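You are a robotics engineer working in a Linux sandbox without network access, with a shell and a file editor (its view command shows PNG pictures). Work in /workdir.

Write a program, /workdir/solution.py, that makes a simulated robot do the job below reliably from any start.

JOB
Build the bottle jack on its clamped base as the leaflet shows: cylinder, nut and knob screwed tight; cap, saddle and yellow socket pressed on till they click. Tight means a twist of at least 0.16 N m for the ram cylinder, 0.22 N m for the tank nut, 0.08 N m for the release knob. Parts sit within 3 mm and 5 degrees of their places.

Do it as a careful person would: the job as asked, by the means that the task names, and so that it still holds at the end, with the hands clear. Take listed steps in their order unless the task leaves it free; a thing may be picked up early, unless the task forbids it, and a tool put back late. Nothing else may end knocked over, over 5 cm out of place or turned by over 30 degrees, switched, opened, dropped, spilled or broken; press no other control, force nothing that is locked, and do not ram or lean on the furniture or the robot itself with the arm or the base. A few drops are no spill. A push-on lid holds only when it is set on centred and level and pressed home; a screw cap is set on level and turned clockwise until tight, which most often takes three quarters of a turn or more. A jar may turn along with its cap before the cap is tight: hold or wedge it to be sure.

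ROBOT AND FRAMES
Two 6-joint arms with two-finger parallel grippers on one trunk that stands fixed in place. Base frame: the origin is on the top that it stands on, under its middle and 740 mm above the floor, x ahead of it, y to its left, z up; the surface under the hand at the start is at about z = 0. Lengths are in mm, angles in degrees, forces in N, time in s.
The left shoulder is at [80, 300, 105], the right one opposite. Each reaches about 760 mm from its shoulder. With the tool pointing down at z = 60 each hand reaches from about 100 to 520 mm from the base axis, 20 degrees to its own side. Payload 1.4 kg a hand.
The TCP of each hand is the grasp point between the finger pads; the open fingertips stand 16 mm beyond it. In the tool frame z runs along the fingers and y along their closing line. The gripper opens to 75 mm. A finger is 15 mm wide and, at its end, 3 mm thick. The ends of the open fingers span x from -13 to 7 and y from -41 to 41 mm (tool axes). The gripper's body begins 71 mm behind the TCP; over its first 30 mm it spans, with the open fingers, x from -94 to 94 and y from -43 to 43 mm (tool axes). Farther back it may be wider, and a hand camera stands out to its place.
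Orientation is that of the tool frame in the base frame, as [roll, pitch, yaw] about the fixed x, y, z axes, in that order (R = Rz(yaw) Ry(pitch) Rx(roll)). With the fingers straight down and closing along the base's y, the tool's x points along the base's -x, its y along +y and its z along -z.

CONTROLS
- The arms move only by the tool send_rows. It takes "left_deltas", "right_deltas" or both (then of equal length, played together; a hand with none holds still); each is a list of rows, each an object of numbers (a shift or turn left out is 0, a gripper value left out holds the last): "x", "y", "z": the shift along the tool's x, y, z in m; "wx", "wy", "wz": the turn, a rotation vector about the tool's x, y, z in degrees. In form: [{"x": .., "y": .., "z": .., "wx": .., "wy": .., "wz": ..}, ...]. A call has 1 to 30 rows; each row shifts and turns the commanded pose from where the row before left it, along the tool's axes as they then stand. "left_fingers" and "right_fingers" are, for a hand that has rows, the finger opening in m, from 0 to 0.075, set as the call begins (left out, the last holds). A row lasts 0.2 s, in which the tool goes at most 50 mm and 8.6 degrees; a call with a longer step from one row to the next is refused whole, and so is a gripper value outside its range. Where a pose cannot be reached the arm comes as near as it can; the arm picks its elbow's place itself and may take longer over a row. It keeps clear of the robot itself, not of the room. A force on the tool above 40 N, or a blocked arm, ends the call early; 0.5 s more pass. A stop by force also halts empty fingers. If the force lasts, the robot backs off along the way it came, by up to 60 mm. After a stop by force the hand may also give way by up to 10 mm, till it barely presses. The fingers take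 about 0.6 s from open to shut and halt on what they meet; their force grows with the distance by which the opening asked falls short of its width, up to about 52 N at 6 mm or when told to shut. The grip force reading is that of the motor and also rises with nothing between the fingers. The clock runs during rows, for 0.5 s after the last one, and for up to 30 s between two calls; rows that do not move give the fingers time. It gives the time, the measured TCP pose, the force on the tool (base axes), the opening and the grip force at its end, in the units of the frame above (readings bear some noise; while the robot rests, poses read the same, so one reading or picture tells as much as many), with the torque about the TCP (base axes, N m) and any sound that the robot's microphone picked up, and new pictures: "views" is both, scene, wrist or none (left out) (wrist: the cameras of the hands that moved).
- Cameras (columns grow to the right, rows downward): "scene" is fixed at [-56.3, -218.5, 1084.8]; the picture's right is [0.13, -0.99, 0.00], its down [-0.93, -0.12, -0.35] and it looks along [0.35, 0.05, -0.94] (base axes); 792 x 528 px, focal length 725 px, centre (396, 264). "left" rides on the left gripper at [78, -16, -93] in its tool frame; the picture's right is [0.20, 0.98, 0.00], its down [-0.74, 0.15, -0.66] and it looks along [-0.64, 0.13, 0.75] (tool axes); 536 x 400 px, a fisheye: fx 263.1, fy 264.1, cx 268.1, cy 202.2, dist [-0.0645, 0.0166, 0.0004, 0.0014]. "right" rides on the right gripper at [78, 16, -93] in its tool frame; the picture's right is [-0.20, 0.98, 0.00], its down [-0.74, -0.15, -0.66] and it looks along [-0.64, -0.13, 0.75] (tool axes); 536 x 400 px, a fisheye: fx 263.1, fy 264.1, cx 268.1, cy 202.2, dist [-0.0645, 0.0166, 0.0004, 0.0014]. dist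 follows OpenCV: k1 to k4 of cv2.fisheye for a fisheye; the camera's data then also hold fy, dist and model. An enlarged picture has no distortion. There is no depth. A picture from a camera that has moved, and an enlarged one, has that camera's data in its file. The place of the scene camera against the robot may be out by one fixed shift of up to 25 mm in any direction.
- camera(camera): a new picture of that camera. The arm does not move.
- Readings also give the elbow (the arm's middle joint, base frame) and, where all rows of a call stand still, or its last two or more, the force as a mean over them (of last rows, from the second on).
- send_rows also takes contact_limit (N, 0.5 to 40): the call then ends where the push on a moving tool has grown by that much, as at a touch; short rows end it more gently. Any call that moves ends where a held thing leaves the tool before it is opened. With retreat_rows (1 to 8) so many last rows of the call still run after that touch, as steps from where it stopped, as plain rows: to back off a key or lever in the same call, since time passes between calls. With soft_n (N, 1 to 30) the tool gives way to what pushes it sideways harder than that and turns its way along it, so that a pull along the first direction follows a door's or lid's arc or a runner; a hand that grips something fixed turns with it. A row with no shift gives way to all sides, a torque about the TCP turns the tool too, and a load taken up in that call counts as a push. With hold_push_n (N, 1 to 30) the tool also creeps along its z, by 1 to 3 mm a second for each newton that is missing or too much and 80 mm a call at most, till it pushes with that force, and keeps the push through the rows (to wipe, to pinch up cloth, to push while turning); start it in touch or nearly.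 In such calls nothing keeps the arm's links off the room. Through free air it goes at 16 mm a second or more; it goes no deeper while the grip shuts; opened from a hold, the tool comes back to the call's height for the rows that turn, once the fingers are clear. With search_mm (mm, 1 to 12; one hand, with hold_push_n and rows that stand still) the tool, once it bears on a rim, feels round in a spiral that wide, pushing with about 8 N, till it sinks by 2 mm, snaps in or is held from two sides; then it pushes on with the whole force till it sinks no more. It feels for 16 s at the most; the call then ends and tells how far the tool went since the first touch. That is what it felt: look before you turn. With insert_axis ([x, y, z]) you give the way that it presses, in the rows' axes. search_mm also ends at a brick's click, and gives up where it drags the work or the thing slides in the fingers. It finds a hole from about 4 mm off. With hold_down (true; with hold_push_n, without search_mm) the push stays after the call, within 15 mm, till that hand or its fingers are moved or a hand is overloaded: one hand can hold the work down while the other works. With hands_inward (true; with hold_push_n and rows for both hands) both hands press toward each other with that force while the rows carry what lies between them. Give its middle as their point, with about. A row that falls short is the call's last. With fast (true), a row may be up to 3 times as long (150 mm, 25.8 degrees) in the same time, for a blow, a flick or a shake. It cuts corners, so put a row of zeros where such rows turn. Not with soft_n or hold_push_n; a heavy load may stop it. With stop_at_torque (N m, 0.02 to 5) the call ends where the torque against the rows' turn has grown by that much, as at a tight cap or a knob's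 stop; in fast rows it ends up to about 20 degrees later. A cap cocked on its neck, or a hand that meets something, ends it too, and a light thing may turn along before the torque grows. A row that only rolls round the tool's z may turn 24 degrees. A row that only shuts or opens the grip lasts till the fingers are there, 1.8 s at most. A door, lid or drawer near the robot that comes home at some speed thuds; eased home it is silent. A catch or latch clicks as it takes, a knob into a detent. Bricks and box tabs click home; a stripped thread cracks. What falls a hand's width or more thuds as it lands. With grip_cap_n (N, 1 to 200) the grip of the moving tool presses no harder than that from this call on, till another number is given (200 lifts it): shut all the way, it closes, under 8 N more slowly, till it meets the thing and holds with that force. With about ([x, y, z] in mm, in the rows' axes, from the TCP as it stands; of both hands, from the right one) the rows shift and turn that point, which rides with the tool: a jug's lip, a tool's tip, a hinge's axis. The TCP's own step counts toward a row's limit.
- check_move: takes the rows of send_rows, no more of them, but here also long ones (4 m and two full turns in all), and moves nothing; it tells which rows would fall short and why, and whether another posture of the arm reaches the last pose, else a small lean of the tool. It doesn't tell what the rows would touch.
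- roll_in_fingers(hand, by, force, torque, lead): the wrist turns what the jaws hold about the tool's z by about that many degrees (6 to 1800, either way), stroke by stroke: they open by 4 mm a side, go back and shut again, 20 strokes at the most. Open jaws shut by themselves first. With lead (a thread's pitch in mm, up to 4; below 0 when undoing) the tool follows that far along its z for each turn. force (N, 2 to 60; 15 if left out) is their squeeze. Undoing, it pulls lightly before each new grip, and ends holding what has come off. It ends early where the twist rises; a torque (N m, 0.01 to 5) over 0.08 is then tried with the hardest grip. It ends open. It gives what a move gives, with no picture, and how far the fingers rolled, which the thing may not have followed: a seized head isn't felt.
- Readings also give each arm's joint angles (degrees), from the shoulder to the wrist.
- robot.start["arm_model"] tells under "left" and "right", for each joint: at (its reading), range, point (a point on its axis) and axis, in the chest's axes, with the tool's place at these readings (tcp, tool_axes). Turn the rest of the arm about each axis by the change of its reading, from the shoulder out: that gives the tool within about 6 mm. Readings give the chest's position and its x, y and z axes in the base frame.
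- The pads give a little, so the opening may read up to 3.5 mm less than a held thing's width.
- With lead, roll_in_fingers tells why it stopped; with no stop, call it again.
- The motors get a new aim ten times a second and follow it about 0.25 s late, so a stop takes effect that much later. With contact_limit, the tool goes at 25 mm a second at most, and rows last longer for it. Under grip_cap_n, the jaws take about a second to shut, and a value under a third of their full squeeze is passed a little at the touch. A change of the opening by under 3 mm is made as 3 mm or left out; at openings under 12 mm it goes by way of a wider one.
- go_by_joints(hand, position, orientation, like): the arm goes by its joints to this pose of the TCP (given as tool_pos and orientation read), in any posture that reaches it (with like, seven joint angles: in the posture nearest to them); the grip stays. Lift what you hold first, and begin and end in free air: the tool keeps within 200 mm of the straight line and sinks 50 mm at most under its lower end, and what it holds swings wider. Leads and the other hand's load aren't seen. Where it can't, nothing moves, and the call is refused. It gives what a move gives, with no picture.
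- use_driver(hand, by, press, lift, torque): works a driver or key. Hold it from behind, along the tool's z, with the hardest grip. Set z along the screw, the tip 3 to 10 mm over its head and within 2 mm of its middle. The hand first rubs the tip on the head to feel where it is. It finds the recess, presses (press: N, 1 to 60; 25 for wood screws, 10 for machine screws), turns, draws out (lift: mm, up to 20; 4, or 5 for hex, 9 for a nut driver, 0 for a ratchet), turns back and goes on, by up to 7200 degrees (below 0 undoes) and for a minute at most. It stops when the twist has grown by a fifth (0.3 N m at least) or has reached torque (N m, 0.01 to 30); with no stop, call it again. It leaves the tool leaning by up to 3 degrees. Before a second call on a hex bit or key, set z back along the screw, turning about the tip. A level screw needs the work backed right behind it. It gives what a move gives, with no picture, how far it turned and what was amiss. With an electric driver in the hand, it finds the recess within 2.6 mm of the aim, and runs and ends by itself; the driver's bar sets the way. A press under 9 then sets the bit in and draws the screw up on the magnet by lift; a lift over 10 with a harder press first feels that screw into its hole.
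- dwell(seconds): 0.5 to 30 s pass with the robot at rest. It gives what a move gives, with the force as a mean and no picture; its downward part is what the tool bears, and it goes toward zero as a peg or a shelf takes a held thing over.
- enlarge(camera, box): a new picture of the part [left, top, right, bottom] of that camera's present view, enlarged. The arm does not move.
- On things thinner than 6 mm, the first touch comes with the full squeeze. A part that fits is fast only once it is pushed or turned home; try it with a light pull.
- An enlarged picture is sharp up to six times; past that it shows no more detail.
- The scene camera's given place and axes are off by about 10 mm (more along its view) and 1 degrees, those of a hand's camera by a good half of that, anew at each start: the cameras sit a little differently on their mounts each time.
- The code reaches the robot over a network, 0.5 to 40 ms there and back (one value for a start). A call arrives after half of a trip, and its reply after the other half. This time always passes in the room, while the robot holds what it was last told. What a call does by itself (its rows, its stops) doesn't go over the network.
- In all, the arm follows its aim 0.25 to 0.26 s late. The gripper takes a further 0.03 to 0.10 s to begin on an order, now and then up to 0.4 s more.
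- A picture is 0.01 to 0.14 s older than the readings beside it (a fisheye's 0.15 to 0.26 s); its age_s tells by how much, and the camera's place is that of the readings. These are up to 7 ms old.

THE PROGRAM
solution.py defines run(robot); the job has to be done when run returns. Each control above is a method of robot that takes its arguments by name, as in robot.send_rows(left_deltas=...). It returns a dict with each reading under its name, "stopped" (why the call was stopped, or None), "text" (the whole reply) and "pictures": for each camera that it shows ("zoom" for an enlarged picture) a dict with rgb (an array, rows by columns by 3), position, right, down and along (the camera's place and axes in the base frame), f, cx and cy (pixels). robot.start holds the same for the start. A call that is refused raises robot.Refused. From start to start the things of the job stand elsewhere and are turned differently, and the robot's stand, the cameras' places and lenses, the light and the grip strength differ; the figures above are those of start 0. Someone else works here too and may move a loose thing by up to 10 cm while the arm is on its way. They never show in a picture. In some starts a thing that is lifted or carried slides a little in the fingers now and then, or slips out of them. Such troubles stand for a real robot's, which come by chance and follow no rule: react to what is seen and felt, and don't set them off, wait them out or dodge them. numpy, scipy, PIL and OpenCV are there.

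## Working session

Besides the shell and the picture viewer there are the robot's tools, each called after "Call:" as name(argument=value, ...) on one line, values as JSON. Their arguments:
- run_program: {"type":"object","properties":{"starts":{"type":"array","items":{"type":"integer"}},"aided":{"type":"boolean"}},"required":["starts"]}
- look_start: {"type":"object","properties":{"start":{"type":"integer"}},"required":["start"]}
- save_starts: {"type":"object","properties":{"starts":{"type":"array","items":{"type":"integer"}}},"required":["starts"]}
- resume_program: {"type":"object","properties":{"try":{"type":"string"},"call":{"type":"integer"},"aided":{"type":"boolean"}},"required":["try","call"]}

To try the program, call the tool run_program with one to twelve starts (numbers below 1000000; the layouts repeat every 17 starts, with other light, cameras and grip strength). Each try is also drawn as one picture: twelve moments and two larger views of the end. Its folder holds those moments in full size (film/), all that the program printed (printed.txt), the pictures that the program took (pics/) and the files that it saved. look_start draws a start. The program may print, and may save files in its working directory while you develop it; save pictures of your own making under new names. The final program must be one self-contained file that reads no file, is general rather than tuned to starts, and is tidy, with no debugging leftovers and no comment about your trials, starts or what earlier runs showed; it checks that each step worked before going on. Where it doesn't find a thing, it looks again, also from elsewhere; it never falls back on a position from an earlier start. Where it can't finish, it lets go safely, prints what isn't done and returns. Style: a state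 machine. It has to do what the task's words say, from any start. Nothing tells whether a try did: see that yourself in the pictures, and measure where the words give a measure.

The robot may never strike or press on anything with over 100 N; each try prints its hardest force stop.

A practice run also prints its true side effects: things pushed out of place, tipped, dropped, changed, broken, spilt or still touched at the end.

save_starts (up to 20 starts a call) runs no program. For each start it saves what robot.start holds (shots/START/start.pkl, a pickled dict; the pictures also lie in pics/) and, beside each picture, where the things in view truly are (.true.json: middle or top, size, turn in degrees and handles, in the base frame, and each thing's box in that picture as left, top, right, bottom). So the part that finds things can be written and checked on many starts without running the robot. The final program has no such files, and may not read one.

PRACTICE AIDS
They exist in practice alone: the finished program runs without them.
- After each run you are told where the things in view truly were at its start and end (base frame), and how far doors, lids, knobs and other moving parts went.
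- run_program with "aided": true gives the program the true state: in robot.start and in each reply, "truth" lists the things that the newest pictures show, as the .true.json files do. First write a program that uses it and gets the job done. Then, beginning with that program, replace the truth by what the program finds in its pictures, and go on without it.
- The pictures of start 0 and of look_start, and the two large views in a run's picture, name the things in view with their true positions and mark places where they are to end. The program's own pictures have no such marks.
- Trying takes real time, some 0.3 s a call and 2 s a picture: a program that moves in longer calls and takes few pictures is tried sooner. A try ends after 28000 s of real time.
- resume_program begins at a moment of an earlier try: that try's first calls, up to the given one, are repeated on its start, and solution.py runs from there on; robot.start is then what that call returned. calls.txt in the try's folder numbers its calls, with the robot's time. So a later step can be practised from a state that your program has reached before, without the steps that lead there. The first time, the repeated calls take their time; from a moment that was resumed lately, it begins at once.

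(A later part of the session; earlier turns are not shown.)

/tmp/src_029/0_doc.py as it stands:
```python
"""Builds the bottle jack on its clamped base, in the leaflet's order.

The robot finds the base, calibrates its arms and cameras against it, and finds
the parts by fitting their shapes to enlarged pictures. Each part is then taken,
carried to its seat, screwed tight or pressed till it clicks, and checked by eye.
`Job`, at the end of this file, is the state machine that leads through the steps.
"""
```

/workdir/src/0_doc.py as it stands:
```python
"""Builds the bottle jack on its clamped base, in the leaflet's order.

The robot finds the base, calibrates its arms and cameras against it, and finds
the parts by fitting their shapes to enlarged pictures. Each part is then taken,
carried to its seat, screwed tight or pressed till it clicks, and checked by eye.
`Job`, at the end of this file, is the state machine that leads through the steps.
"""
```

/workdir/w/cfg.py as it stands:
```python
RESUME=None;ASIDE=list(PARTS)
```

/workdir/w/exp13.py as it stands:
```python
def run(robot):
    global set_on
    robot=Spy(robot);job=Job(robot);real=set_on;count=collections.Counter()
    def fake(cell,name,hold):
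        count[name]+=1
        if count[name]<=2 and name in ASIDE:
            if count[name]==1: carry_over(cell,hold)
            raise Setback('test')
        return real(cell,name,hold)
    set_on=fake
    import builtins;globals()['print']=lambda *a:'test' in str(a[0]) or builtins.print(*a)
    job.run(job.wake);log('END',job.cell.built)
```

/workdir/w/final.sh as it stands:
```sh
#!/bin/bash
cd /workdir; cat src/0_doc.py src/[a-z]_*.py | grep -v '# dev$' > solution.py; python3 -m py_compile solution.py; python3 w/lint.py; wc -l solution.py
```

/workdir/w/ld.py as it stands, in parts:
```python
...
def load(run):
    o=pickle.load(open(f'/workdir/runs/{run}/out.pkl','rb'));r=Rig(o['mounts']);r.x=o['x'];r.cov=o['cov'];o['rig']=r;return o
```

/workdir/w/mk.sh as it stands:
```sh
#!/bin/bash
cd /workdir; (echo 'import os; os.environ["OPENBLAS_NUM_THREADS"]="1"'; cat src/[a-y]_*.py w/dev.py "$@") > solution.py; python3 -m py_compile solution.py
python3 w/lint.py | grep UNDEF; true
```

```bash
cd /workdir; sed -i "s/lambda \*a:'test' in str(a\[0\]) or builtins.print(\*a)/lambda *a,**k:(not k and 'test' in str(a[0])) or builtins.print(*a,**k)/" w/exp13.py; cat w/exp13.py; w/mk.sh w/cfg.py w/exp13.py
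```

```text
def run(robot):
    global set_on
    robot=Spy(robot);job=Job(robot);real=set_on;count=collections.Counter()
    def fake(cell,name,hold):
        count[name]+=1
        if count[name]<=2 and name in ASIDE:
            if count[name]==1: carry_over(cell,hold)
            raise Setback('test')
        return real(cell,name,hold)
    set_on=fake
    import builtins;globals()['print']=lambda *a,**k:(not k and 'test' in str(a[0])) or builtins.print(*a,**k)
    job.run(job.wake);log('END',job.cell.built)
```

Call:
run_program(starts=[1040,1041,1042,1043], aided=true)

```text
start 1040: the program ran to its end; ended at 2221 s after 1392 calls; force stops 0; side effects: none; picture: runs/046_start1040/film.png
truly, at the start (base frame, mm): tank seal middle [209.0, -428.0, 14.0], turned -124.0 degrees; jack ram middle [387.0, 88.0, 77.0], turned -91.0 degrees; oil tank middle [301.0, 1.0, 50.0], turned 170.0 degrees; pump plunger middle [329.0, 89.0, 36.0], turned -91.0 degrees; overload valve cap middle [257.0, -355.0, 8.0], turned 101.0 degrees; release knob middle [354.0, -286.0, 17.0], turned 87.0 degrees; ram cylinder middle [277.0, -180.0, 56.0], turned -13.0 degrees; tank nut middle [625.0, 129.0, 12.0], turned 20.0 degrees; jack saddle middle [492.0, -68.0, 8.0], turned -70.0 degrees; handle socket middle [220.0, -274.0, 16.0], turned -16.0 degrees; valve stand middle [430.0, -300.0, 11.0], turned -90.0 degrees; tube rack middle [394.0, 87.0, 13.0], turned -91.0 degrees; leaflet middle [614.0, -405.0, 133.0], turned -85.0 degrees; seal rest middle [209.0, -428.0, 6.0], turned -124.0 degrees
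truly, at the end (base frame, mm): tank seal middle [374.0, -65.0, 20.0], turned -15.0 degrees; jack ram middle [374.0, -64.0, 89.0], turned -135.0 degrees; oil tank middle [375.0, -64.0, 72.0], turned -160.0 degrees; pump plunger middle [372.0, -156.0, 54.0], turned 120.0 degrees; overload valve cap middle [408.0, -114.0, 32.0], turned 133.0 degrees; release knob middle [334.0, -114.0, 39.0], turned 147.0 degrees; tank nut middle [374.0, -64.0, 133.0], turned -49.0 degrees; jack saddle middle [374.0, -64.0, 160.0], turned 171.0 degrees; handle socket middle [380.0, -156.0, 90.0], turned -91.0 degrees; seal rest middle [209.0, -428.0, 6.0], turned -124.0 degrees
The jack is built.

start 1041: the program ran to its end; ended at 2352 s after 1471 calls; force stops 0; side effects: none; picture: runs/046_start1041/film.png
truly, at the start (base frame, mm): tank seal middle [169.0, -168.0, 14.0], turned -93.0 degrees; jack ram middle [399.0, 313.0, 77.0], turned -91.0 degrees; oil tank middle [161.0, 176.0, 50.0], turned -74.0 degrees; pump plunger middle [341.0, 314.0, 36.0], turned -91.0 degrees; overload valve cap middle [476.0, 182.0, 8.0], turned 10.0 degrees; release knob middle [519.0, -110.0, 17.0], turned 119.0 degrees; ram cylinder middle [169.0, 437.0, 56.0], turned 34.0 degrees; tank nut middle [244.0, 327.0, 12.0], turned 95.0 degrees; jack saddle middle [264.0, -317.0, 8.0], turned 95.0 degrees; handle socket middle [305.0, -93.0, 16.0], turned 53.0 degrees; tube rack middle [406.0, 313.0, 13.0], turned -91.0 degrees; valve stand middle [430.0, -100.0, 11.0], turned -90.0 degrees; leaflet middle [659.0, -187.0, 133.0], turned -88.0 degrees; seal rest middle [169.0, -168.0, 6.0], turned -93.0 degrees
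truly, at the end (base frame, mm): jack ram middle [374.0, 136.0, 89.0], turned -46.0 degrees; pump plunger middle [372.0, 44.0, 54.0], turned -120.0 degrees; overload valve cap middle [408.0, 86.0, 32.0], turned 129.0 degrees; release knob middle [334.0, 86.0, 39.0], turned -116.0 degrees; ram cylinder middle [374.0, 136.0, 74.0], turned 107.0 degrees; tank nut middle [374.0, 136.0, 133.0], turned 114.0 degrees; handle socket middle [380.0, 44.0, 90.0], turned -90.0 degrees; tube rack middle [406.0, 313.0, 13.0], turned -91.0 degrees; seal rest middle [167.0, -168.0, 6.0], turned -93.0 degrees
take: the knob is not where it was
The jack is built.

start 1042: the program ran to its end; ended at 2312 s after 1418 calls; force stops 0; side effects: none; picture: runs/046_start1042/film.png
truly, at the start (base frame, mm): tank seal middle [364.0, -352.0, 14.0], turned -59.0 degrees; jack ram middle [353.0, 250.0, 77.0], turned -119.0 degrees; oil tank middle [297.0, 393.0, 50.0], turned -1.0 degrees; pump plunger middle [303.0, 278.0, 36.0], turned -119.0 degrees; overload valve cap middle [443.0, -42.0, 8.0], turned -165.0 degrees; release knob middle [520.0, -167.0, 17.0], turned -141.0 degrees; ram cylinder middle [332.0, -125.0, 56.0], turned 90.0 degrees; tank nut middle [248.0, 67.0, 12.0], turned 152.0 degrees; jack saddle middle [266.0, -14.0, 8.0], turned 71.0 degrees; handle socket middle [157.0, -188.0, 16.0], turned 109.0 degrees; tube rack middle [359.0, 246.0, 13.0], turned -119.0 degrees; seal rest middle [364.0, -352.0, 6.0], turned -59.0 degrees; valve stand middle [430.0, -200.0, 11.0], turned -90.0 degrees; leaflet middle [661.0, -202.0, 133.0], turned -92.0 degrees
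truly, at the end (base frame, mm): jack ram middle [374.0, 36.0, 89.0], turned -165.0 degrees; oil tank middle [375.0, 36.0, 72.0], turned -15.0 degrees; pump plunger middle [372.0, -56.0, 54.0], turned -165.0 degrees; overload valve cap middle [408.0, -14.0, 32.0], turned -105.0 degrees; release knob middle [334.0, -14.0, 39.0], turned 173.0 degrees; tank nut middle [374.0, 36.0, 133.0], turned 25.0 degrees; handle socket middle [379.0, -56.0, 90.0], turned -90.0 degrees; seal rest middle [364.0, -352.0, 6.0], turned -59.0 degrees; tube rack middle [359.0, 246.0, 13.0], turned -119.0 degrees
take: the nut is not where it was
The jack is built.

start 1043: the program ran to its end; ended at 2389 s after 1482 calls; force stops 0; side effects: none; picture: runs/046_start1043/film.png
truly, at the start (base frame, mm): tank seal middle [278.0, -222.0, 14.0], turned -68.0 degrees; jack ram middle [283.0, 209.0, 77.0], turned -90.0 degrees; oil tank middle [481.0, 207.0, 50.0], turned 62.0 degrees; pump plunger middle [225.0, 209.0, 36.0], turned -90.0 degrees; overload valve cap middle [326.0, -237.0, 11.0], turned 71.0 degrees; release knob middle [272.0, -57.0, 17.0], turned 75.0 degrees; ram cylinder middle [310.0, 372.0, 56.0], turned 106.0 degrees; tank nut middle [535.0, 337.0, 12.0], turned 135.0 degrees; jack saddle middle [512.0, 99.0, 8.0], turned 45.0 degrees; handle socket middle [174.0, 4.0, 16.0], turned -172.0 degrees; tube rack middle [290.0, 209.0, 13.0], turned -90.0 degrees; seal rest middle [278.0, -222.0, 6.0], turned -68.0 degrees; valve stand middle [430.0, -150.0, 11.0], turned -90.0 degrees; leaflet middle [599.0, -186.0, 133.0], turned -95.0 degrees
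truly, at the end (base frame, mm): tank seal middle [374.0, 87.0, 20.0], turned -45.0 degrees; jack ram middle [374.0, 86.0, 89.0], turned -129.0 degrees; oil tank middle [375.0, 86.0, 72.0], turned -149.0 degrees; pump plunger middle [372.0, -6.0, 54.0], turned -150.0 degrees; overload valve cap middle [408.0, 36.0, 32.0], turned 64.0 degrees; release knob middle [334.0, 36.0, 39.0], turned 14.0 degrees; ram cylinder middle [374.0, 86.0, 74.0], turned 104.0 degrees; tank nut middle [374.0, 86.0, 133.0], turned 101.0 degrees; jack saddle middle [374.0, 86.0, 160.0], turned 131.0 degrees; handle socket middle [378.0, -6.0, 90.0], turned -90.0 degrees; seal rest middle [277.0, -222.0, 6.0], turned -68.0 degrees; tube rack middle [290.0, 209.0, 13.0], turned -90.0 degrees
carry: stopped in row 8 (left hand): the held thing left the tool; the commanded pose is now the measured one
carry: stopped in row 12 (left hand): the held thing left the tool; the commanded pose is now the measured one
The jack is built.
```

```bash
cd /workdir; for s in 1040 1041 1042 1043; do echo == $s; grep -c "STATE put_aside" runs/046_start$s/log.txt; grep -E "BUG|thud|SETBACK" runs/046_start$s/log.txt | grep -v test | cut -c1-170; done; grep -n "STATE" runs/046_start1043/log.txt | awk '{print $3,$4}' | tr '\n' ';' | cut -c1-3000
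```

```text
== 1040
10
== 1041
10
[126|181|32] SETBACK take the knob is not where it was
== 1042
10
[922|1139|107] SETBACK take the nut is not where it was
== 1043
10
[818|1012|100] SETBACK carry stopped in row 8 (left hand): the held thing left the tool; the commanded pose is now the measured one
[1219|1500|131] SETBACK carry stopped in row 12 (left hand): the held thing left the tool; the commanded pose is now the measured one
wake None;find_jack None;calibrate None;survey None;next_part None;locate knob;seek knob;locate knob;plan knob;take knob;carry knob;recover knob;carry knob;recover knob;put_aside knob;review knob;locate knob;plan knob;take knob;carry knob;fasten knob;check knob;next_part knob;locate cap;plan cap;take cap;carry cap;recover cap;carry cap;recover cap;put_aside cap;review cap;locate cap;plan cap;take cap;carry cap;fasten cap;check cap;next_part cap;locate seal;plan seal;take seal;carry seal;recover seal;carry seal;recover seal;put_aside seal;review seal;locate seal;plan seal;take seal;carry seal;fasten seal;check seal;next_part seal;locate cylinder;plan cylinder;take cylinder;carry cylinder;recover cylinder;carry cylinder;recover cylinder;put_aside cylinder;review cylinder;locate cylinder;plan cylinder;take cylinder;carry cylinder;fasten cylinder;check cylinder;next_part cylinder;locate ram;plan ram;take ram;carry ram;recover ram;carry ram;recover ram;put_aside ram;review ram;locate ram;plan ram;take ram;carry ram;fasten ram;check ram;next_part ram;locate tank;plan tank;take tank;carry tank;recover tank;locate tank;seek tank;locate tank;plan tank;take tank;carry tank;recover tank;put_aside tank;review tank;locate tank;plan tank;take tank;carry tank;fasten tank;check tank;next_part tank;locate nut;plan nut;take nut;carry nut;recover nut;carry nut;recover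 nut;put_aside nut;review nut;locate nut;plan nut;take nut;carry nut;fasten nut;check nut;next_part nut;locate saddle;plan saddle;take saddle;carry saddle;recover saddle;carry saddle;recover saddle;put_aside saddle;review saddle;locate saddle;plan saddle;take saddle;carry saddle;recover saddle;locate saddle;seek saddle;locate saddle;plan saddle;take saddle;carry saddle;fasten saddle;check saddle;next_part saddle;locate plunger;plan plunger;take plunger;carry plunger;recover plunger;carry plunger;recover plunger;put_aside plunger;review plunger;locate plunger;plan plunger;take plunger;carry plunger;fasten plunger;check plunger;next_part plunger;locate socket;plan socket;take socket;carry socket;recover socket;carry socket;recover socket;put_aside socket;review socket;locate socket;plan socket;take socket;carry socket;fasten socket;check socket;next_part socket;finish None;
```

```bash
cd /workdir; echo "RESUME=None" > w/cfg.py; w/final.sh; cp solution.py w/final_v3.py; wc solution.py
```

```text
attrs never read set()
longest 137 ['open']
2824 solution.py
  2824  17935 143341 solution.py
```

Call:
run_program(starts=[253,254,255,256,257,258,259,260,261,262,263,264])

```text
start 253: the program ran to its end; ended at 2043 s after 1257 calls; force stops 0; side effects: none; picture: runs/047_start253/film.png
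truly, at the start (base frame, mm): tank seal middle [330.0, -296.0, 14.0], turned -102.0 degrees; jack ram middle [425.0, 219.0, 77.0], turned -76.0 degrees; oil tank middle [413.0, 422.0, 50.0], turned -31.0 degrees; pump plunger middle [368.0, 205.0, 36.0], turned -76.0 degrees; overload valve cap middle [361.0, -106.0, 8.0], turned -43.0 degrees; release knob middle [450.0, -106.0, 17.0], turned 6.0 degrees; ram cylinder middle [482.0, -50.0, 56.0], turned -94.0 degrees; tank nut middle [158.0, 332.0, 12.0], turned 29.0 degrees; handle socket middle [245.0, 91.0, 16.0], turned 172.0 degrees; tube rack middle [432.0, 220.0, 13.0], turned -76.0 degrees; seal rest middle [330.0, -296.0, 6.0], turned -102.0 degrees; valve stand middle [430.0, -200.0, 11.0], turned -90.0 degrees; leaflet middle [616.0, -364.0, 133.0], turned -89.0 degrees
truly, at the end (base frame, mm): jack ram middle [374.0, 36.0, 89.0], turned -105.0 degrees; oil tank middle [375.0, 36.0, 72.0], turned -90.0 degrees; pump plunger middle [372.0, -56.0, 54.0], turned -105.0 degrees; overload valve cap middle [408.0, -14.0, 32.0], turned 77.0 degrees; release knob middle [334.0, -14.0, 39.0], turned 142.0 degrees; ram cylinder middle [374.0, 36.0, 74.0], turned -35.0 degrees; tank nut middle [374.0, 36.0, 133.0], turned -20.0 degrees; jack saddle middle [374.0, 36.0, 160.0], turned -52.0 degrees; handle socket middle [379.0, -56.0, 90.0], turned -90.0 degrees; seal rest middle [330.0, -296.0, 6.0], turned -102.0 degrees
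carry: stopped in row 9 (right hand): the held thing left the tool; the commanded pose is now the measured one
take: the seal is not where it was
carry: the seal does not go onto its seat
carry: the seal does not go onto its seat
The jack is built.

start 254: the program ran to its end; ended at 1466 s after 904 calls; force stops 0; side effects: none; picture: runs/047_start254/film.png
truly, at the start (base frame, mm): tank seal middle [336.0, -587.0, 14.0], turned -104.0 degrees; jack ram middle [464.0, -117.0, 77.0], turned -68.0 degrees; oil tank middle [132.0, -1.0, 50.0], turned -28.0 degrees; pump plunger middle [411.0, -139.0, 36.0], turned -68.0 degrees; overload valve cap middle [227.0, -358.0, 8.0], turned 155.0 degrees; release knob middle [477.0, -268.0, 17.0], turned -67.0 degrees; ram cylinder middle [174.0, -209.0, 56.0], turned 60.0 degrees; tank nut middle [230.0, -288.0, 12.0], turned 93.0 degrees; jack saddle middle [258.0, -482.0, 8.0], turned -162.0 degrees; handle socket middle [557.0, -295.0, 16.0], turned 52.0 degrees; tube rack middle [471.0, -114.0, 13.0], turned -68.0 degrees; valve stand middle [430.0, -500.0, 11.0], turned -90.0 degrees; seal rest middle [336.0, -587.0, 6.0], turned -104.0 degrees; leaflet middle [588.0, -573.0, 133.0], turned -93.0 degrees
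truly, at the end (base frame, mm): tank seal middle [373.0, -264.0, 20.0], turned 0.0 degrees; jack ram middle [374.0, -264.0, 89.0], turned -90.0 degrees; oil tank middle [375.0, -264.0, 72.0], turned -105.0 degrees; pump plunger middle [372.0, -356.0, 54.0], turned -105.0 degrees; overload valve cap middle [408.0, -314.0, 32.0], turned 152.0 degrees; release knob middle [334.0, -314.0, 39.0], turned -54.0 degrees; tank nut middle [374.0, -264.0, 133.0], turned 55.0 degrees; jack saddle middle [374.0, -264.0, 160.0], turned -120.0 degrees; handle socket middle [378.0, -356.0, 90.0], turned -90.0 degrees; seal rest middle [336.0, -587.0, 6.0], turned -104.0 degrees; valve stand middle [430.0, -500.0, 11.0], turned -90.0 degrees
The jack is built.

start 255: the program ran to its end; ended at 1446 s after 908 calls; force stops 0; side effects: none; picture: runs/047_start255/film.png
truly, at the start (base frame, mm): tank seal middle [282.0, -246.0, 14.0], turned -81.0 degrees; jack ram middle [345.0, 170.0, 77.0], turned -59.0 degrees; oil tank middle [410.0, 345.0, 50.0], turned -23.0 degrees; pump plunger middle [295.0, 140.0, 36.0], turned -59.0 degrees; overload valve cap middle [285.0, -39.0, 8.0], turned 4.0 degrees; release knob middle [260.0, -119.0, 17.0], turned 131.0 degrees; ram cylinder middle [442.0, -23.0, 56.0], turned 68.0 degrees; tank nut middle [113.0, 35.0, 12.0], turned -74.0 degrees; jack saddle middle [210.0, -67.0, 8.0], turned 104.0 degrees; handle socket middle [484.0, 89.0, 16.0], turned -169.0 degrees; valve stand middle [430.0, -200.0, 11.0], turned -90.0 degrees; tube rack middle [351.0, 174.0, 13.0], turned -59.0 degrees; seal rest middle [282.0, -246.0, 6.0], turned -81.0 degrees; leaflet middle [599.0, -386.0, 133.0], turned -84.0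 degrees
truly, at the end (base frame, mm): tank seal middle [374.0, 36.0, 20.0], turned -30.0 degrees; jack ram middle [374.0, 36.0, 89.0], turned -72.0 degrees; oil tank middle [374.0, 36.0, 72.0], turned -82.0 degrees; pump plunger middle [372.0, -56.0, 54.0], turned -90.0 degrees; overload valve cap middle [408.0, -14.0, 32.0], turned -9.0 degrees; release knob middle [334.0, -14.0, 39.0], turned 133.0 degrees; ram cylinder middle [374.0, 36.0, 74.0], turned 85.0 degrees; tank nut middle [374.0, 36.0, 133.0], turned 70.0 degrees; jack saddle middle [374.0, 36.0, 160.0], turned 136.0 degrees; handle socket middle [379.0, -56.0, 90.0], turned -90.0 degrees; seal rest middle [282.0, -246.0, 6.0], turned -81.0 degrees
The jack is built.

start 256: the program ran to its end; ended at 1626 s after 1047 calls; force stops 0; side effects: none; picture: runs/047_start256/film.png
truly, at the start (base frame, mm): tank seal middle [230.0, 37.0, 14.0], turned -122.0 degrees; jack ram middle [705.0, 211.0, 77.0], turned -139.0 degrees; oil tank middle [490.0, 21.0, 50.0], turned 25.0 degrees; pump plunger middle [667.0, 255.0, 36.0], turned -139.0 degrees; overload valve cap middle [220.0, -17.0, 8.0], turned -124.0 degrees; release knob middle [342.0, 276.0, 17.0], turned -96.0 degrees; ram cylinder middle [477.0, 397.0, 56.0], turned 12.0 degrees; tank nut middle [456.0, 270.0, 12.0], turned -17.0 degrees; jack saddle middle [129.0, 61.0, 8.0], turned -152.0 degrees; handle socket middle [370.0, 372.0, 16.0], turned -13.0 degrees; leaflet middle [457.0, -236.0, 133.0], turned -136.0 degrees; valve stand middle [375.0, -21.0, 11.0], turned -135.0 degrees; seal rest middle [230.0, 37.0, 6.0], turned -122.0 degrees; tube rack middle [709.0, 206.0, 13.0], turned -139.0 degrees
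truly, at the end (base frame, mm): tank seal middle [502.0, 185.0, 20.0], turned 30.0 degrees; jack ram middle [502.0, 185.0, 89.0], turned -134.0 degrees; oil tank middle [503.0, 185.0, 72.0], turned 42.0 degrees; pump plunger middle [436.0, 122.0, 54.0], turned -105.0 degrees; overload valve cap middle [491.0, 126.0, 32.0], turned 75.0 degrees; release knob middle [438.0, 178.0, 39.0], turned -109.0 degrees; ram cylinder middle [502.0, 185.0, 74.0], turned 29.0 degrees; tank nut middle [502.0, 185.0, 133.0], turned 10.0 degrees; jack saddle middle [502.0, 185.0, 160.0], turned -60.0 degrees; handle socket middle [441.0, 116.0, 90.0], turned -135.0 degrees
carry: the plunger has slid too far in the fingers
carry: the plunger has slid too far in the fingers
The jack is built.

start 257: the program ran to its end; ended at 1650 s after 954 calls; force stops 0; side effects: none; picture: runs/047_start257/film.png
truly, at the start (base frame, mm): tank seal middle [327.0, -514.0, 14.0], turned -126.0 degrees; jack ram middle [404.0, -8.0, 77.0], turned -83.0 degrees; oil tank middle [140.0, -20.0, 50.0], turned -29.0 degrees; pump plunger middle [347.0, -15.0, 36.0], turned -83.0 degrees; overload valve cap middle [273.0, -151.0, 8.0], turned -21.0 degrees; release knob middle [233.0, -250.0, 17.0], turned 106.0 degrees; ram cylinder middle [409.0, 101.0, 56.0], turned 14.0 degrees; tank nut middle [331.0, 147.0, 12.0], turned 109.0 degrees; jack saddle middle [120.0, -479.0, 8.0], turned 13.0 degrees; handle socket middle [304.0, -382.0, 16.0], turned 128.0 degrees; valve stand middle [430.0, -400.0, 11.0], turned -90.0 degrees; leaflet middle [591.0, -453.0, 133.0], turned -93.0 degrees; seal rest middle [327.0, -514.0, 6.0], turned -126.0 degrees; tube rack middle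 [411.0, -7.0, 13.0], turned -83.0 degrees
truly, at the end (base frame, mm): tank seal middle [374.0, -164.0, 20.0], turned 0.0 degrees; jack ram middle [374.0, -164.0, 89.0], turned -90.0 degrees; oil tank middle [375.0, -164.0, 72.0], turned -88.0 degrees; pump plunger middle [372.0, -256.0, 54.0], turned -120.0 degrees; overload valve cap middle [408.0, -214.0, 32.0], turned -80.0 degrees; release knob middle [334.0, -214.0, 39.0], turned 167.0 degrees; ram cylinder middle [374.0, -164.0, 74.0], turned 15.0 degrees; tank nut middle [374.0, -164.0, 133.0], turned 128.0 degrees; jack saddle middle [374.0, -164.0, 160.0], turned 148.0 degrees; handle socket middle [379.0, -256.0, 90.0], turned -90.0 degrees; seal rest middle [325.0, -513.0, 6.0], turned -126.0 degrees; valve stand middle [430.0, -400.0, 11.0], turned -90.0 degrees
The jack is built.

start 258: the program ran to its end; ended at 1585 s after 1003 calls; force stops 0; side effects: none; picture: runs/047_start258/film.png
truly, at the start (base frame, mm): tank seal middle [209.0, -428.0, 14.0], turned -124.0 degrees; jack ram middle [387.0, 88.0, 77.0], turned -91.0 degrees; oil tank middle [301.0, 1.0, 50.0], turned 170.0 degrees; pump plunger middle [329.0, 89.0, 36.0], turned -91.0 degrees; overload valve cap middle [257.0, -355.0, 8.0], turned 101.0 degrees; release knob middle [354.0, -286.0, 17.0], turned 87.0 degrees; ram cylinder middle [277.0, -180.0, 56.0], turned -13.0 degrees; tank nut middle [625.0, 129.0, 12.0], turned 20.0 degrees; jack saddle middle [492.0, -68.0, 8.0], turned -70.0 degrees; handle socket middle [220.0, -274.0, 16.0], turned -16.0 degrees; valve stand middle [430.0, -300.0, 11.0], turned -90.0 degrees; tube rack middle [394.0, 87.0, 13.0], turned -91.0 degrees; leaflet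 middle [614.0, -405.0, 133.0], turned -85.0 degrees; seal rest middle [209.0, -428.0, 6.0], turned -124.0 degrees
truly, at the end (base frame, mm): tank seal middle [374.0, -63.0, 20.0], turned 30.0 degrees; jack ram middle [374.0, -64.0, 89.0], turned -105.0 degrees; oil tank middle [374.0, -65.0, 72.0], turned 171.0 degrees; pump plunger middle [372.0, -156.0, 54.0], turned -120.0 degrees; overload valve cap middle [408.0, -114.0, 32.0], turned 147.0 degrees; release knob middle [334.0, -114.0, 39.0], turned 133.0 degrees; tank nut middle [374.0, -64.0, 133.0], turned 55.0 degrees; jack saddle middle [374.0, -64.0, 160.0], turned -114.0 degrees; handle socket middle [379.0, -156.0, 90.0], turned -90.0 degrees; seal rest middle [209.0, -428.0, 6.0], turned -124.0 degrees
take: the cylinder has slid to the fingertips
The jack is built.

start 259: the program ran to its end; ended at 1730 s after 1068 calls; force stops 0; side effects: none; picture: runs/047_start259/film.png
truly, at the start (base frame, mm): tank seal middle [169.0, -168.0, 14.0], turned -93.0 degrees; jack ram middle [399.0, 313.0, 77.0], turned -91.0 degrees; oil tank middle [161.0, 176.0, 50.0], turned -74.0 degrees; pump plunger middle [341.0, 314.0, 36.0], turned -91.0 degrees; overload valve cap middle [476.0, 182.0, 8.0], turned 10.0 degrees; release knob middle [519.0, -110.0, 17.0], turned 119.0 degrees; ram cylinder middle [169.0, 437.0, 56.0], turned 34.0 degrees; tank nut middle [244.0, 327.0, 12.0], turned 95.0 degrees; jack saddle middle [264.0, -317.0, 8.0], turned 95.0 degrees; handle socket middle [305.0, -93.0, 16.0], turned 53.0 degrees; tube rack middle [406.0, 313.0, 13.0], turned -91.0 degrees; valve stand middle [430.0, -100.0, 11.0], turned -90.0 degrees; leaflet middle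 [659.0, -187.0, 133.0], turned -88.0 degrees; seal rest middle [169.0, -168.0, 6.0], turned -93.0 degrees
truly, at the end (base frame, mm): tank seal middle [374.0, 136.0, 20.0], turned 0.0 degrees; jack ram middle [374.0, 136.0, 89.0], turned -120.0 degrees; oil tank middle [374.0, 137.0, 72.0], turned -89.0 degrees; pump plunger middle [372.0, 44.0, 54.0], turned -135.0 degrees; overload valve cap middle [408.0, 86.0, 32.0], turned 55.0 degrees; release knob middle [334.0, 86.0, 39.0], turned -167.0 degrees; ram cylinder middle [374.0, 136.0, 74.0], turned 33.0 degrees; tank nut middle [374.0, 136.0, 133.0], turned 25.0 degrees; jack saddle middle [374.0, 136.0, 160.0], turned -144.0 degrees; handle socket middle [379.0, 44.0, 90.0], turned -90.0 degrees; tube rack middle [406.0, 313.0, 13.0], turned -91.0 degrees; seal rest middle [169.0, -168.0, 6.0], turned -93.0 degrees
carry: the seal does not go onto its seat
carry: the seal does not go onto its seat
The jack is built.

start 260: the program ran to its end; ended at 1542 s after 951 calls; force stops 0; side effects: none; picture: runs/047_start260/film.png
truly, at the start (base frame, mm): tank seal middle [364.0, -352.0, 14.0], turned -59.0 degrees; jack ram middle [353.0, 250.0, 77.0], turned -119.0 degrees; oil tank middle [297.0, 393.0, 50.0], turned -1.0 degrees; pump plunger middle [303.0, 278.0, 36.0], turned -119.0 degrees; overload valve cap middle [443.0, -42.0, 8.0], turned -165.0 degrees; release knob middle [520.0, -167.0, 17.0], turned -141.0 degrees; ram cylinder middle [332.0, -125.0, 56.0], turned 90.0 degrees; tank nut middle [248.0, 67.0, 12.0], turned 152.0 degrees; jack saddle middle [266.0, -14.0, 8.0], turned 71.0 degrees; handle socket middle [157.0, -188.0, 16.0], turned 109.0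 degrees; tube rack middle [359.0, 246.0, 13.0], turned -119.0 degrees; seal rest middle [364.0, -352.0, 6.0], turned -59.0 degrees; valve stand middle [430.0, -200.0, 11.0], turned -90.0 degrees; leaflet middle [661.0, -202.0, 133.0], turned -92.0 degrees
truly, at the end (base frame, mm): tank seal middle [375.0, 36.0, 20.0], turned 105.0 degrees; jack ram middle [374.0, 36.0, 89.0], turned -151.0 degrees; oil tank middle [375.0, 36.0, 72.0], turned -61.0 degrees; pump plunger middle [372.0, -56.0, 54.0], turned -165.0 degrees; overload valve cap middle [408.0, -14.0, 32.0], turned -90.0 degrees; release knob middle [334.0, -14.0, 39.0], turned -156.0 degrees; tank nut middle [374.0, 36.0, 133.0], turned -171.0 degrees; jack saddle middle [374.0, 36.0, 160.0], turned 87.0 degrees; handle socket middle [379.0, -56.0, 90.0], turned -90.0 degrees; seal rest middle [364.0, -352.0, 6.0], turned -59.0 degrees; tube rack middle [359.0, 246.0, 13.0], turned -119.0 degrees
The jack is built.

start 261: the program ran to its end; ended at 1578 s after 973 calls; force stops 0; side effects: none; picture: runs/047_start261/film.png
truly, at the start (base frame, mm): tank seal middle [278.0, -222.0, 14.0], turned -68.0 degrees; jack ram middle [283.0, 209.0, 77.0], turned -90.0 degrees; oil tank middle [481.0, 207.0, 50.0], turned 62.0 degrees; pump plunger middle [225.0, 209.0, 36.0], turned -90.0 degrees; overload valve cap middle [326.0, -237.0, 11.0], turned 71.0 degrees; release knob middle [272.0, -57.0, 17.0], turned 75.0 degrees; ram cylinder middle [310.0, 372.0, 56.0], turned 106.0 degrees; tank nut middle [535.0, 337.0, 12.0], turned 135.0 degrees; jack saddle middle [512.0, 99.0, 8.0], turned 45.0 degrees; handle socket middle [174.0, 4.0, 16.0], turned -172.0 degrees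; tube rack middle [290.0, 209.0, 13.0], turned -90.0 degrees; seal rest middle [278.0, -222.0, 6.0], turned -68.0 degrees; valve stand middle [430.0, -150.0, 11.0], turned -90.0 degrees; leaflet middle [599.0, -186.0, 133.0], turned -95.0 degrees
truly, at the end (base frame, mm): tank seal middle [374.0, 87.0, 20.0], turned 15.0 degrees; jack ram middle [374.0, 86.0, 89.0], turned -101.0 degrees; oil tank middle [375.0, 86.0, 72.0], turned -15.0 degrees; overload valve cap middle [408.0, 36.0, 32.0], turned 155.0 degrees; release knob middle [334.0, 36.0, 39.0], turned 75.0 degrees; ram cylinder middle [374.0, 86.0, 74.0], turned 74.0 degrees; tank nut middle [374.0, 86.0, 133.0], turned 131.0 degrees; jack saddle middle [374.0, 86.0, 160.0], turned 45.0 degrees; handle socket middle [379.0, -7.0, 90.0], turned -90.0 degrees; seal rest middle [277.0, -222.0, 6.0], turned -69.0 degrees; tube rack middle [290.0, 209.0, 13.0], turned -90.0 degrees
take: stopped in row 6 (left hand): the held thing left the tool; the commanded pose is now the measured one
The jack is built.

start 262: the program ran to its end; ended at 1543 s after 971 calls; force stops 0; side effects: none; picture: runs/047_start262/film.png
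truly, at the start (base frame, mm): tank seal middle [248.0, -266.0, 14.0], turned -71.0 degrees; jack ram middle [398.0, 215.0, 77.0], turned -106.0 degrees; oil tank middle [264.0, 346.0, 50.0], turned -97.0 degrees; pump plunger middle [342.0, 231.0, 36.0], turned -106.0 degrees; overload valve cap middle [138.0, -107.0, 8.0], turned 178.0 degrees; release knob middle [140.0, -55.0, 17.0], turned 75.0 degrees; ram cylinder middle [445.0, 31.0, 56.0], turned -154.0 degrees; tank nut middle [210.0, 183.0, 12.0], turned -89.0 degrees; jack saddle middle [305.0, -145.0, 8.0], turned -178.0 degrees; handle socket middle [20.0, -138.0, 16.0], turned -17.0 degrees; tube rack middle [405.0, 213.0, 13.0], turned -106.0 degrees; leaflet middle [534.0, -219.0, 133.0], turned -91.0 degrees; valve stand middle [380.0, -150.0, 11.0], turned -90.0 degrees; seal rest middle [248.0, -266.0, 6.0], turned -71.0 degrees
truly, at the end (base frame, mm): jack ram middle [324.0, 86.0, 89.0], turned -135.0 degrees; oil tank middle [324.0, 86.0, 72.0], turned -99.0 degrees; pump plunger middle [322.0, -6.0, 54.0], turned -135.0 degrees; overload valve cap middle [358.0, 36.0, 32.0], turned 161.0 degrees; ram cylinder middle [324.0, 86.0, 74.0], turned -138.0 degrees; tank nut middle [324.0, 86.0, 133.0], turned -81.0 degrees; handle socket middle [329.0, -6.0, 90.0], turned -90.0 degrees; seal rest middle [248.0, -266.0, 6.0], turned -71.0 degrees
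The jack is built.

start 263: the program ran to its end; ended at 1406 s after 887 calls; force stops 0; side effects: none; picture: runs/047_start263/film.png
truly, at the start (base frame, mm): tank seal middle [243.0, -230.0, 14.0], turned -126.0 degrees; jack ram middle [406.0, 132.0, 77.0], turned -94.0 degrees; oil tank middle [333.0, 353.0, 50.0], turned -5.0 degrees; pump plunger middle [348.0, 135.0, 36.0], turned -94.0 degrees; overload valve cap middle [421.0, -114.0, 8.0], turned -178.0 degrees; release knob middle [245.0, 41.0, 9.0], turned -109.0 degrees; ram cylinder middle [440.0, 304.0, 56.0], turned 49.0 degrees; tank nut middle [153.0, 125.0, 12.0], turned 98.0 degrees; jack saddle middle [166.0, -38.0, 8.0], turned -58.0 degrees; handle socket middle [145.0, -100.0, 16.0], turned 67.0 degrees; valve stand middle [380.0, -200.0, 11.0], turned -90.0 degrees; leaflet middle [575.0, -297.0, 133.0], turned -94.0 degrees; tube rack middle [413.0, 131.0, 13.0], turned -94.0 degrees; seal rest middle [243.0, -230.0, 6.0], turned -126.0 degrees
truly, at the end (base frame, mm): tank seal middle [324.0, 36.0, 20.0], turned -136.0 degrees; jack ram middle [324.0, 36.0, 89.0], turned -107.0 degrees; oil tank middle [325.0, 36.0, 72.0], turned -66.0 degrees; pump plunger middle [322.0, -56.0, 54.0], turned -105.0 degrees; overload valve cap middle [358.0, -14.0, 32.0], turned -178.0 degrees; ram cylinder middle [324.0, 36.0, 74.0], turned 18.0 degrees; tank nut middle [324.0, 36.0, 133.0], turned -170.0 degrees; handle socket middle [328.0, -56.0, 90.0], turned -90.0 degrees; seal rest middle [243.0, -230.0, 6.0], turned -126.0 degrees
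The jack is built.

start 264: the program ran to its end; ended at 1499 s after 923 calls; force stops 0; side effects: none; picture: runs/047_start264/film.png
truly, at the start (base frame, mm): tank seal middle [161.0, -93.0, 14.0], turned -105.0 degrees; jack ram middle [372.0, 432.0, 77.0], turned -105.0 degrees; oil tank middle [368.0, 593.0, 50.0], turned 179.0 degrees; pump plunger middle [316.0, 447.0, 36.0], turned -105.0 degrees; overload valve cap middle [324.0, -54.0, 8.0], turned 33.0 degrees; release knob middle [164.0, 88.0, 17.0], turned 28.0 degrees; ram cylinder middle [535.0, 213.0, 56.0], turned -154.0 degrees; tank nut middle [526.0, 304.0, 12.0], turned 122.0 degrees; jack saddle middle [337.0, 44.0, 8.0], turned 3.0 degrees; handle socket middle [325.0, -228.0, 16.0], turned -116.0 degrees; leaflet middle [592.0, -185.0, 133.0], turned -94.0 degrees; tube rack middle [379.0, 430.0, 13.0], turned -105.0 degrees; valve stand middle [430.0, 0.0, 11.0], turned -90.0 degrees; seal rest middle [161.0, -93.0, 6.0], turned -105.0 degrees
truly, at the end (base frame, mm): jack ram middle [374.0, 236.0, 89.0], turned -131.0 degrees; oil tank middle [375.0, 235.0, 72.0], turned 119.0 degrees; pump plunger middle [372.0, 144.0, 54.0], turned -165.0 degrees; overload valve cap middle [408.0, 186.0, 32.0], turned 167.0 degrees; release knob middle [334.0, 186.0, 39.0], turned 73.0 degrees; ram cylinder middle [374.0, 236.0, 74.0], turned -125.0 degrees; tank nut middle [374.0, 236.0, 133.0], turned 160.0 degrees; jack saddle middle [374.0, 236.0, 160.0], turned 63.0 degrees; handle socket middle [381.0, 144.0, 90.0], turned -90.0 degrees; tube rack middle [378.0, 430.0, 13.0], turned -105.0 degrees
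take: stopped in row 4 (left hand): the held thing left the tool; the commanded pose is now the measured one
The jack is built.
```

```bash
cd /workdir; ls runs/047_start262/film | head -20; python3 - <<'E'
from PIL import Image
import glob
ims=[]
for s in range(253,265):
    im=Image.open(f'runs/047_start{s}/film.png');print(s,im.size,end=';')
E
```

```text
00_0s.png
01_42s.png
02_104s.png
03_158s.png
04_247s.png
05_352s.png
06_544s.png
07_748s.png
08_923s.png
09_1083s.png
10_1337s.png
11_1543s.png
253 (1280, 1000);254 (1280, 1000);255 (1280, 1000);256 (1280, 1000);257 (1280, 1000);258 (1280, 1000);259 (1280, 1000);260 (1280, 1000);261 (1280, 1000);262 (1280, 1000);263 (1280, 1000);264 (1280, 1000);
```

View /workdir/runs/047_start262/film.png

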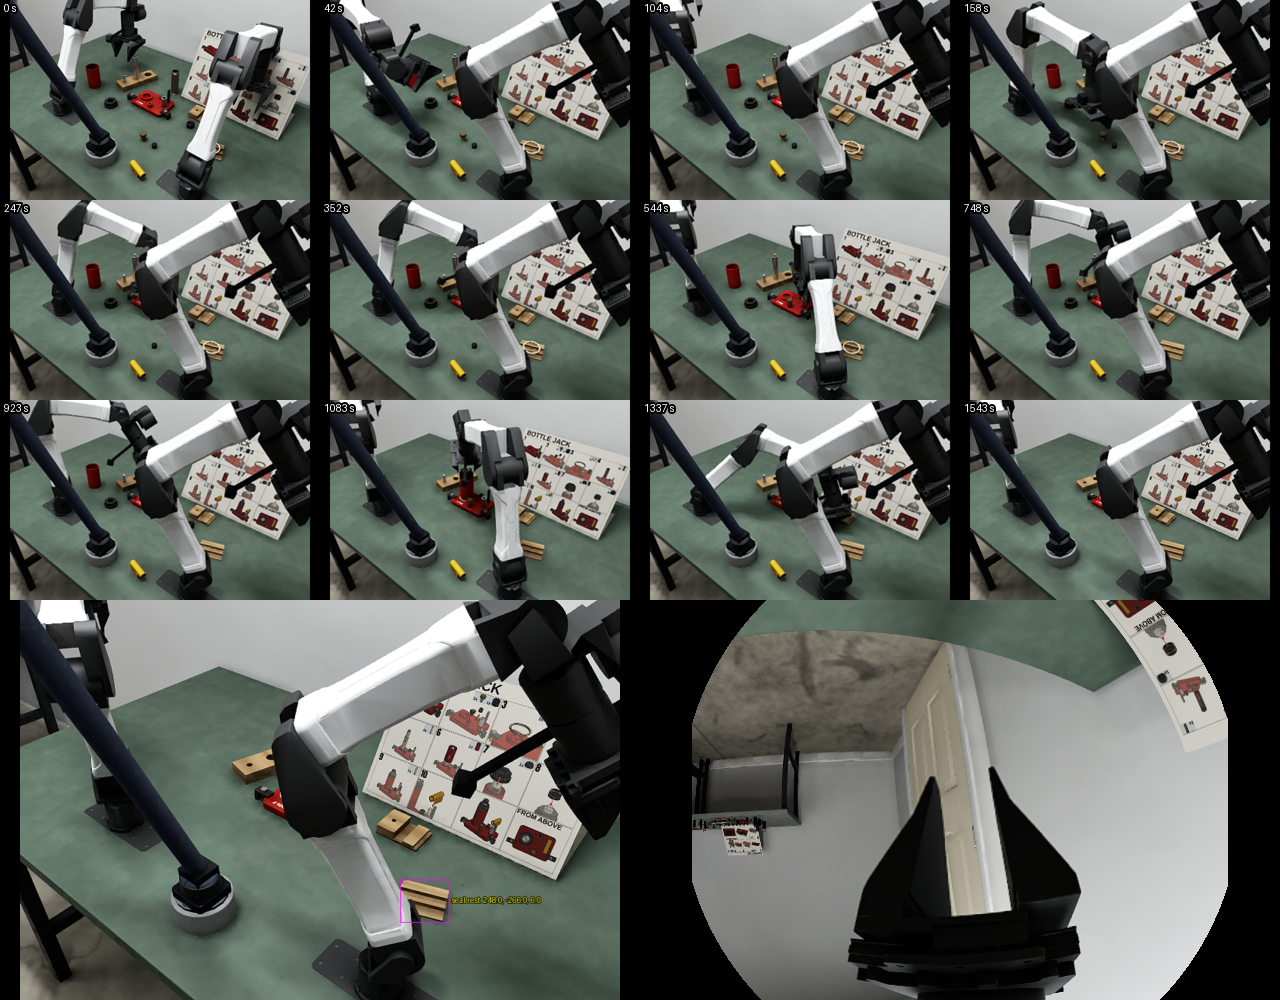

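```bash
cd /workdir; python3 - <<'E'
from PIL import Image, ImageDraw
import glob,re,os
M=Image.new('RGB',(4*396,3*330))
for i,s in enumerate(range(253,265)):
    fs=sorted(glob.glob(f'runs/047_start{s}/pics/*.png')+glob.glob(f'runs/047_start{s}/pics/*.jpg'),key=lambda f:int(re.match(r'\d+',os.path.basename(f)).group()))
    im=Image.open(fs[-1]).convert('RGB');print(s,len(fs),[os.path.basename(f) for f in fs[-3:]],im.size)
    w,h=im.size
    if w>h*1.2: im=im.crop((int(w/2-h*.6),0,int(w/2+h*.6),h))
    im.thumbnail((396,330));ImageDraw.Draw(im).text((4,4),str(s),fill='yellow');M.paste(im,(i%4*396,i//4*330))
M.save('w/end047.png')
E
```

```text
253 289 ['1311_zoom.png', '1320_zoom.png', '1321_zoom.png'] (536, 536)
254 218 ['952_zoom.png', '962_zoom.png', '963_zoom.png'] (536, 536)
255 203 ['958_zoom.png', '967_zoom.png', '968_zoom.png'] (536, 536)
256 216 ['1099_zoom.png', '1109_zoom.png', '1110_zoom.png'] (536, 536)
257 229 ['1003_zoom.png', '1012_zoom.png', '1013_zoom.png'] (536, 536)
258 218 ['1054_zoom.png', '1063_zoom.png', '1064_zoom.png'] (536, 536)
259 247 ['1120_zoom.png', '1129_zoom.png', '1130_zoom.png'] (536, 536)
260 213 ['999_zoom.png', '1009_zoom.png', '1010_zoom.png'] (536, 536)
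261 219 ['1023_zoom.png', '1033_zoom.png', '1034_zoom.png'] (536, 536)
262 221 ['1020_zoom.png', '1029_zoom.png', '1030_zoom.png'] (536, 536)
263 221 ['936_zoom.png', '945_zoom.png', '946_zoom.png'] (536, 536)
264 216 ['974_zoom.png', '981_zoom.png', '982_zoom.png'] (536, 536)
```

View /workdir/w/end047.png

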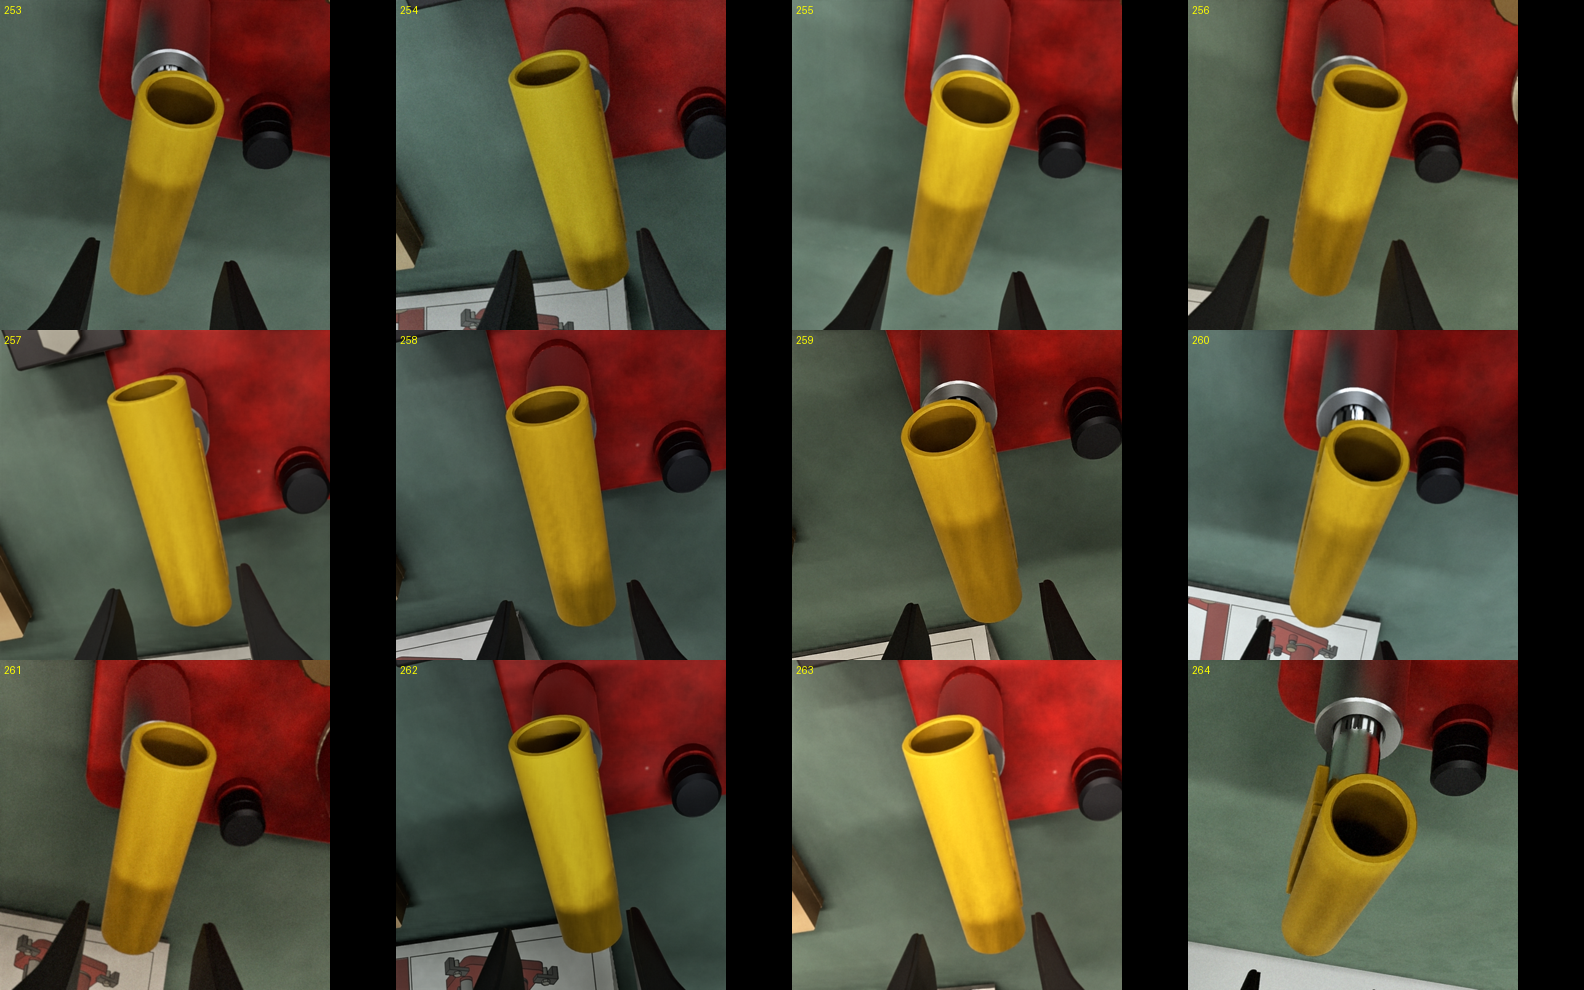

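```bash
cd /workdir; ls runs/047_start262 runs/047_start262/pics | head -20; python3 - <<'E'
from PIL import Image, ImageDraw
import glob,re,os,json,numpy as np
J={253:(374,36),261:(374,86),262:(324,86),263:(324,36),264:(374,236),254:(374,-264)}
M=Image.new('RGB',(6*260,2*260))
for i,(s,(x,y)) in enumerate(J.items()):
    fs=sorted(glob.glob(f'runs/047_start{s}/pics/*.png'),key=lambda f:int(re.match(r'\d+',os.path.basename(f)).group()))
    got=0
    for f in fs[::-1]:
        j=f[:-4]+'.json'
        if not os.path.exists(j): continue
        c=json.load(open(j));im=Image.open(f).convert('RGB')
        if im.size[0]!=792: continue
        d=np.array([x,y-30,70.])-c['position'];z=d@c['along'];u=c['cx']+c['f']*(d@c['right'])/z;v=c['cy']+c['f']*(d@c['down'])/z;r=c['f']*110/z
        if not(0<u<792 and 0<v<528): continue
        t=im.crop((int(u-r),int(v-r),int(u+r),int(v+r))).resize((260,260),Image.LANCZOS);ImageDraw.Draw(t).text((4,4),f'{s} {os.path.basename(f)}',fill='yellow');M.paste(t,(i*260,got*260));got+=1
        if got==2: break
M.save('w/end047b.png')
E
```

```text
runs/047_start262:
calls.txt
film
film.png
pics
printed.txt
solution.py

runs/047_start262/pics:
000_left.json
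000_left.png
000_right.json
000_right.png
000_scene.json
000_scene.png
007_zoom.json
007_zoom.png
009_zoom.json
009_zoom.png
010_zoom.json
```

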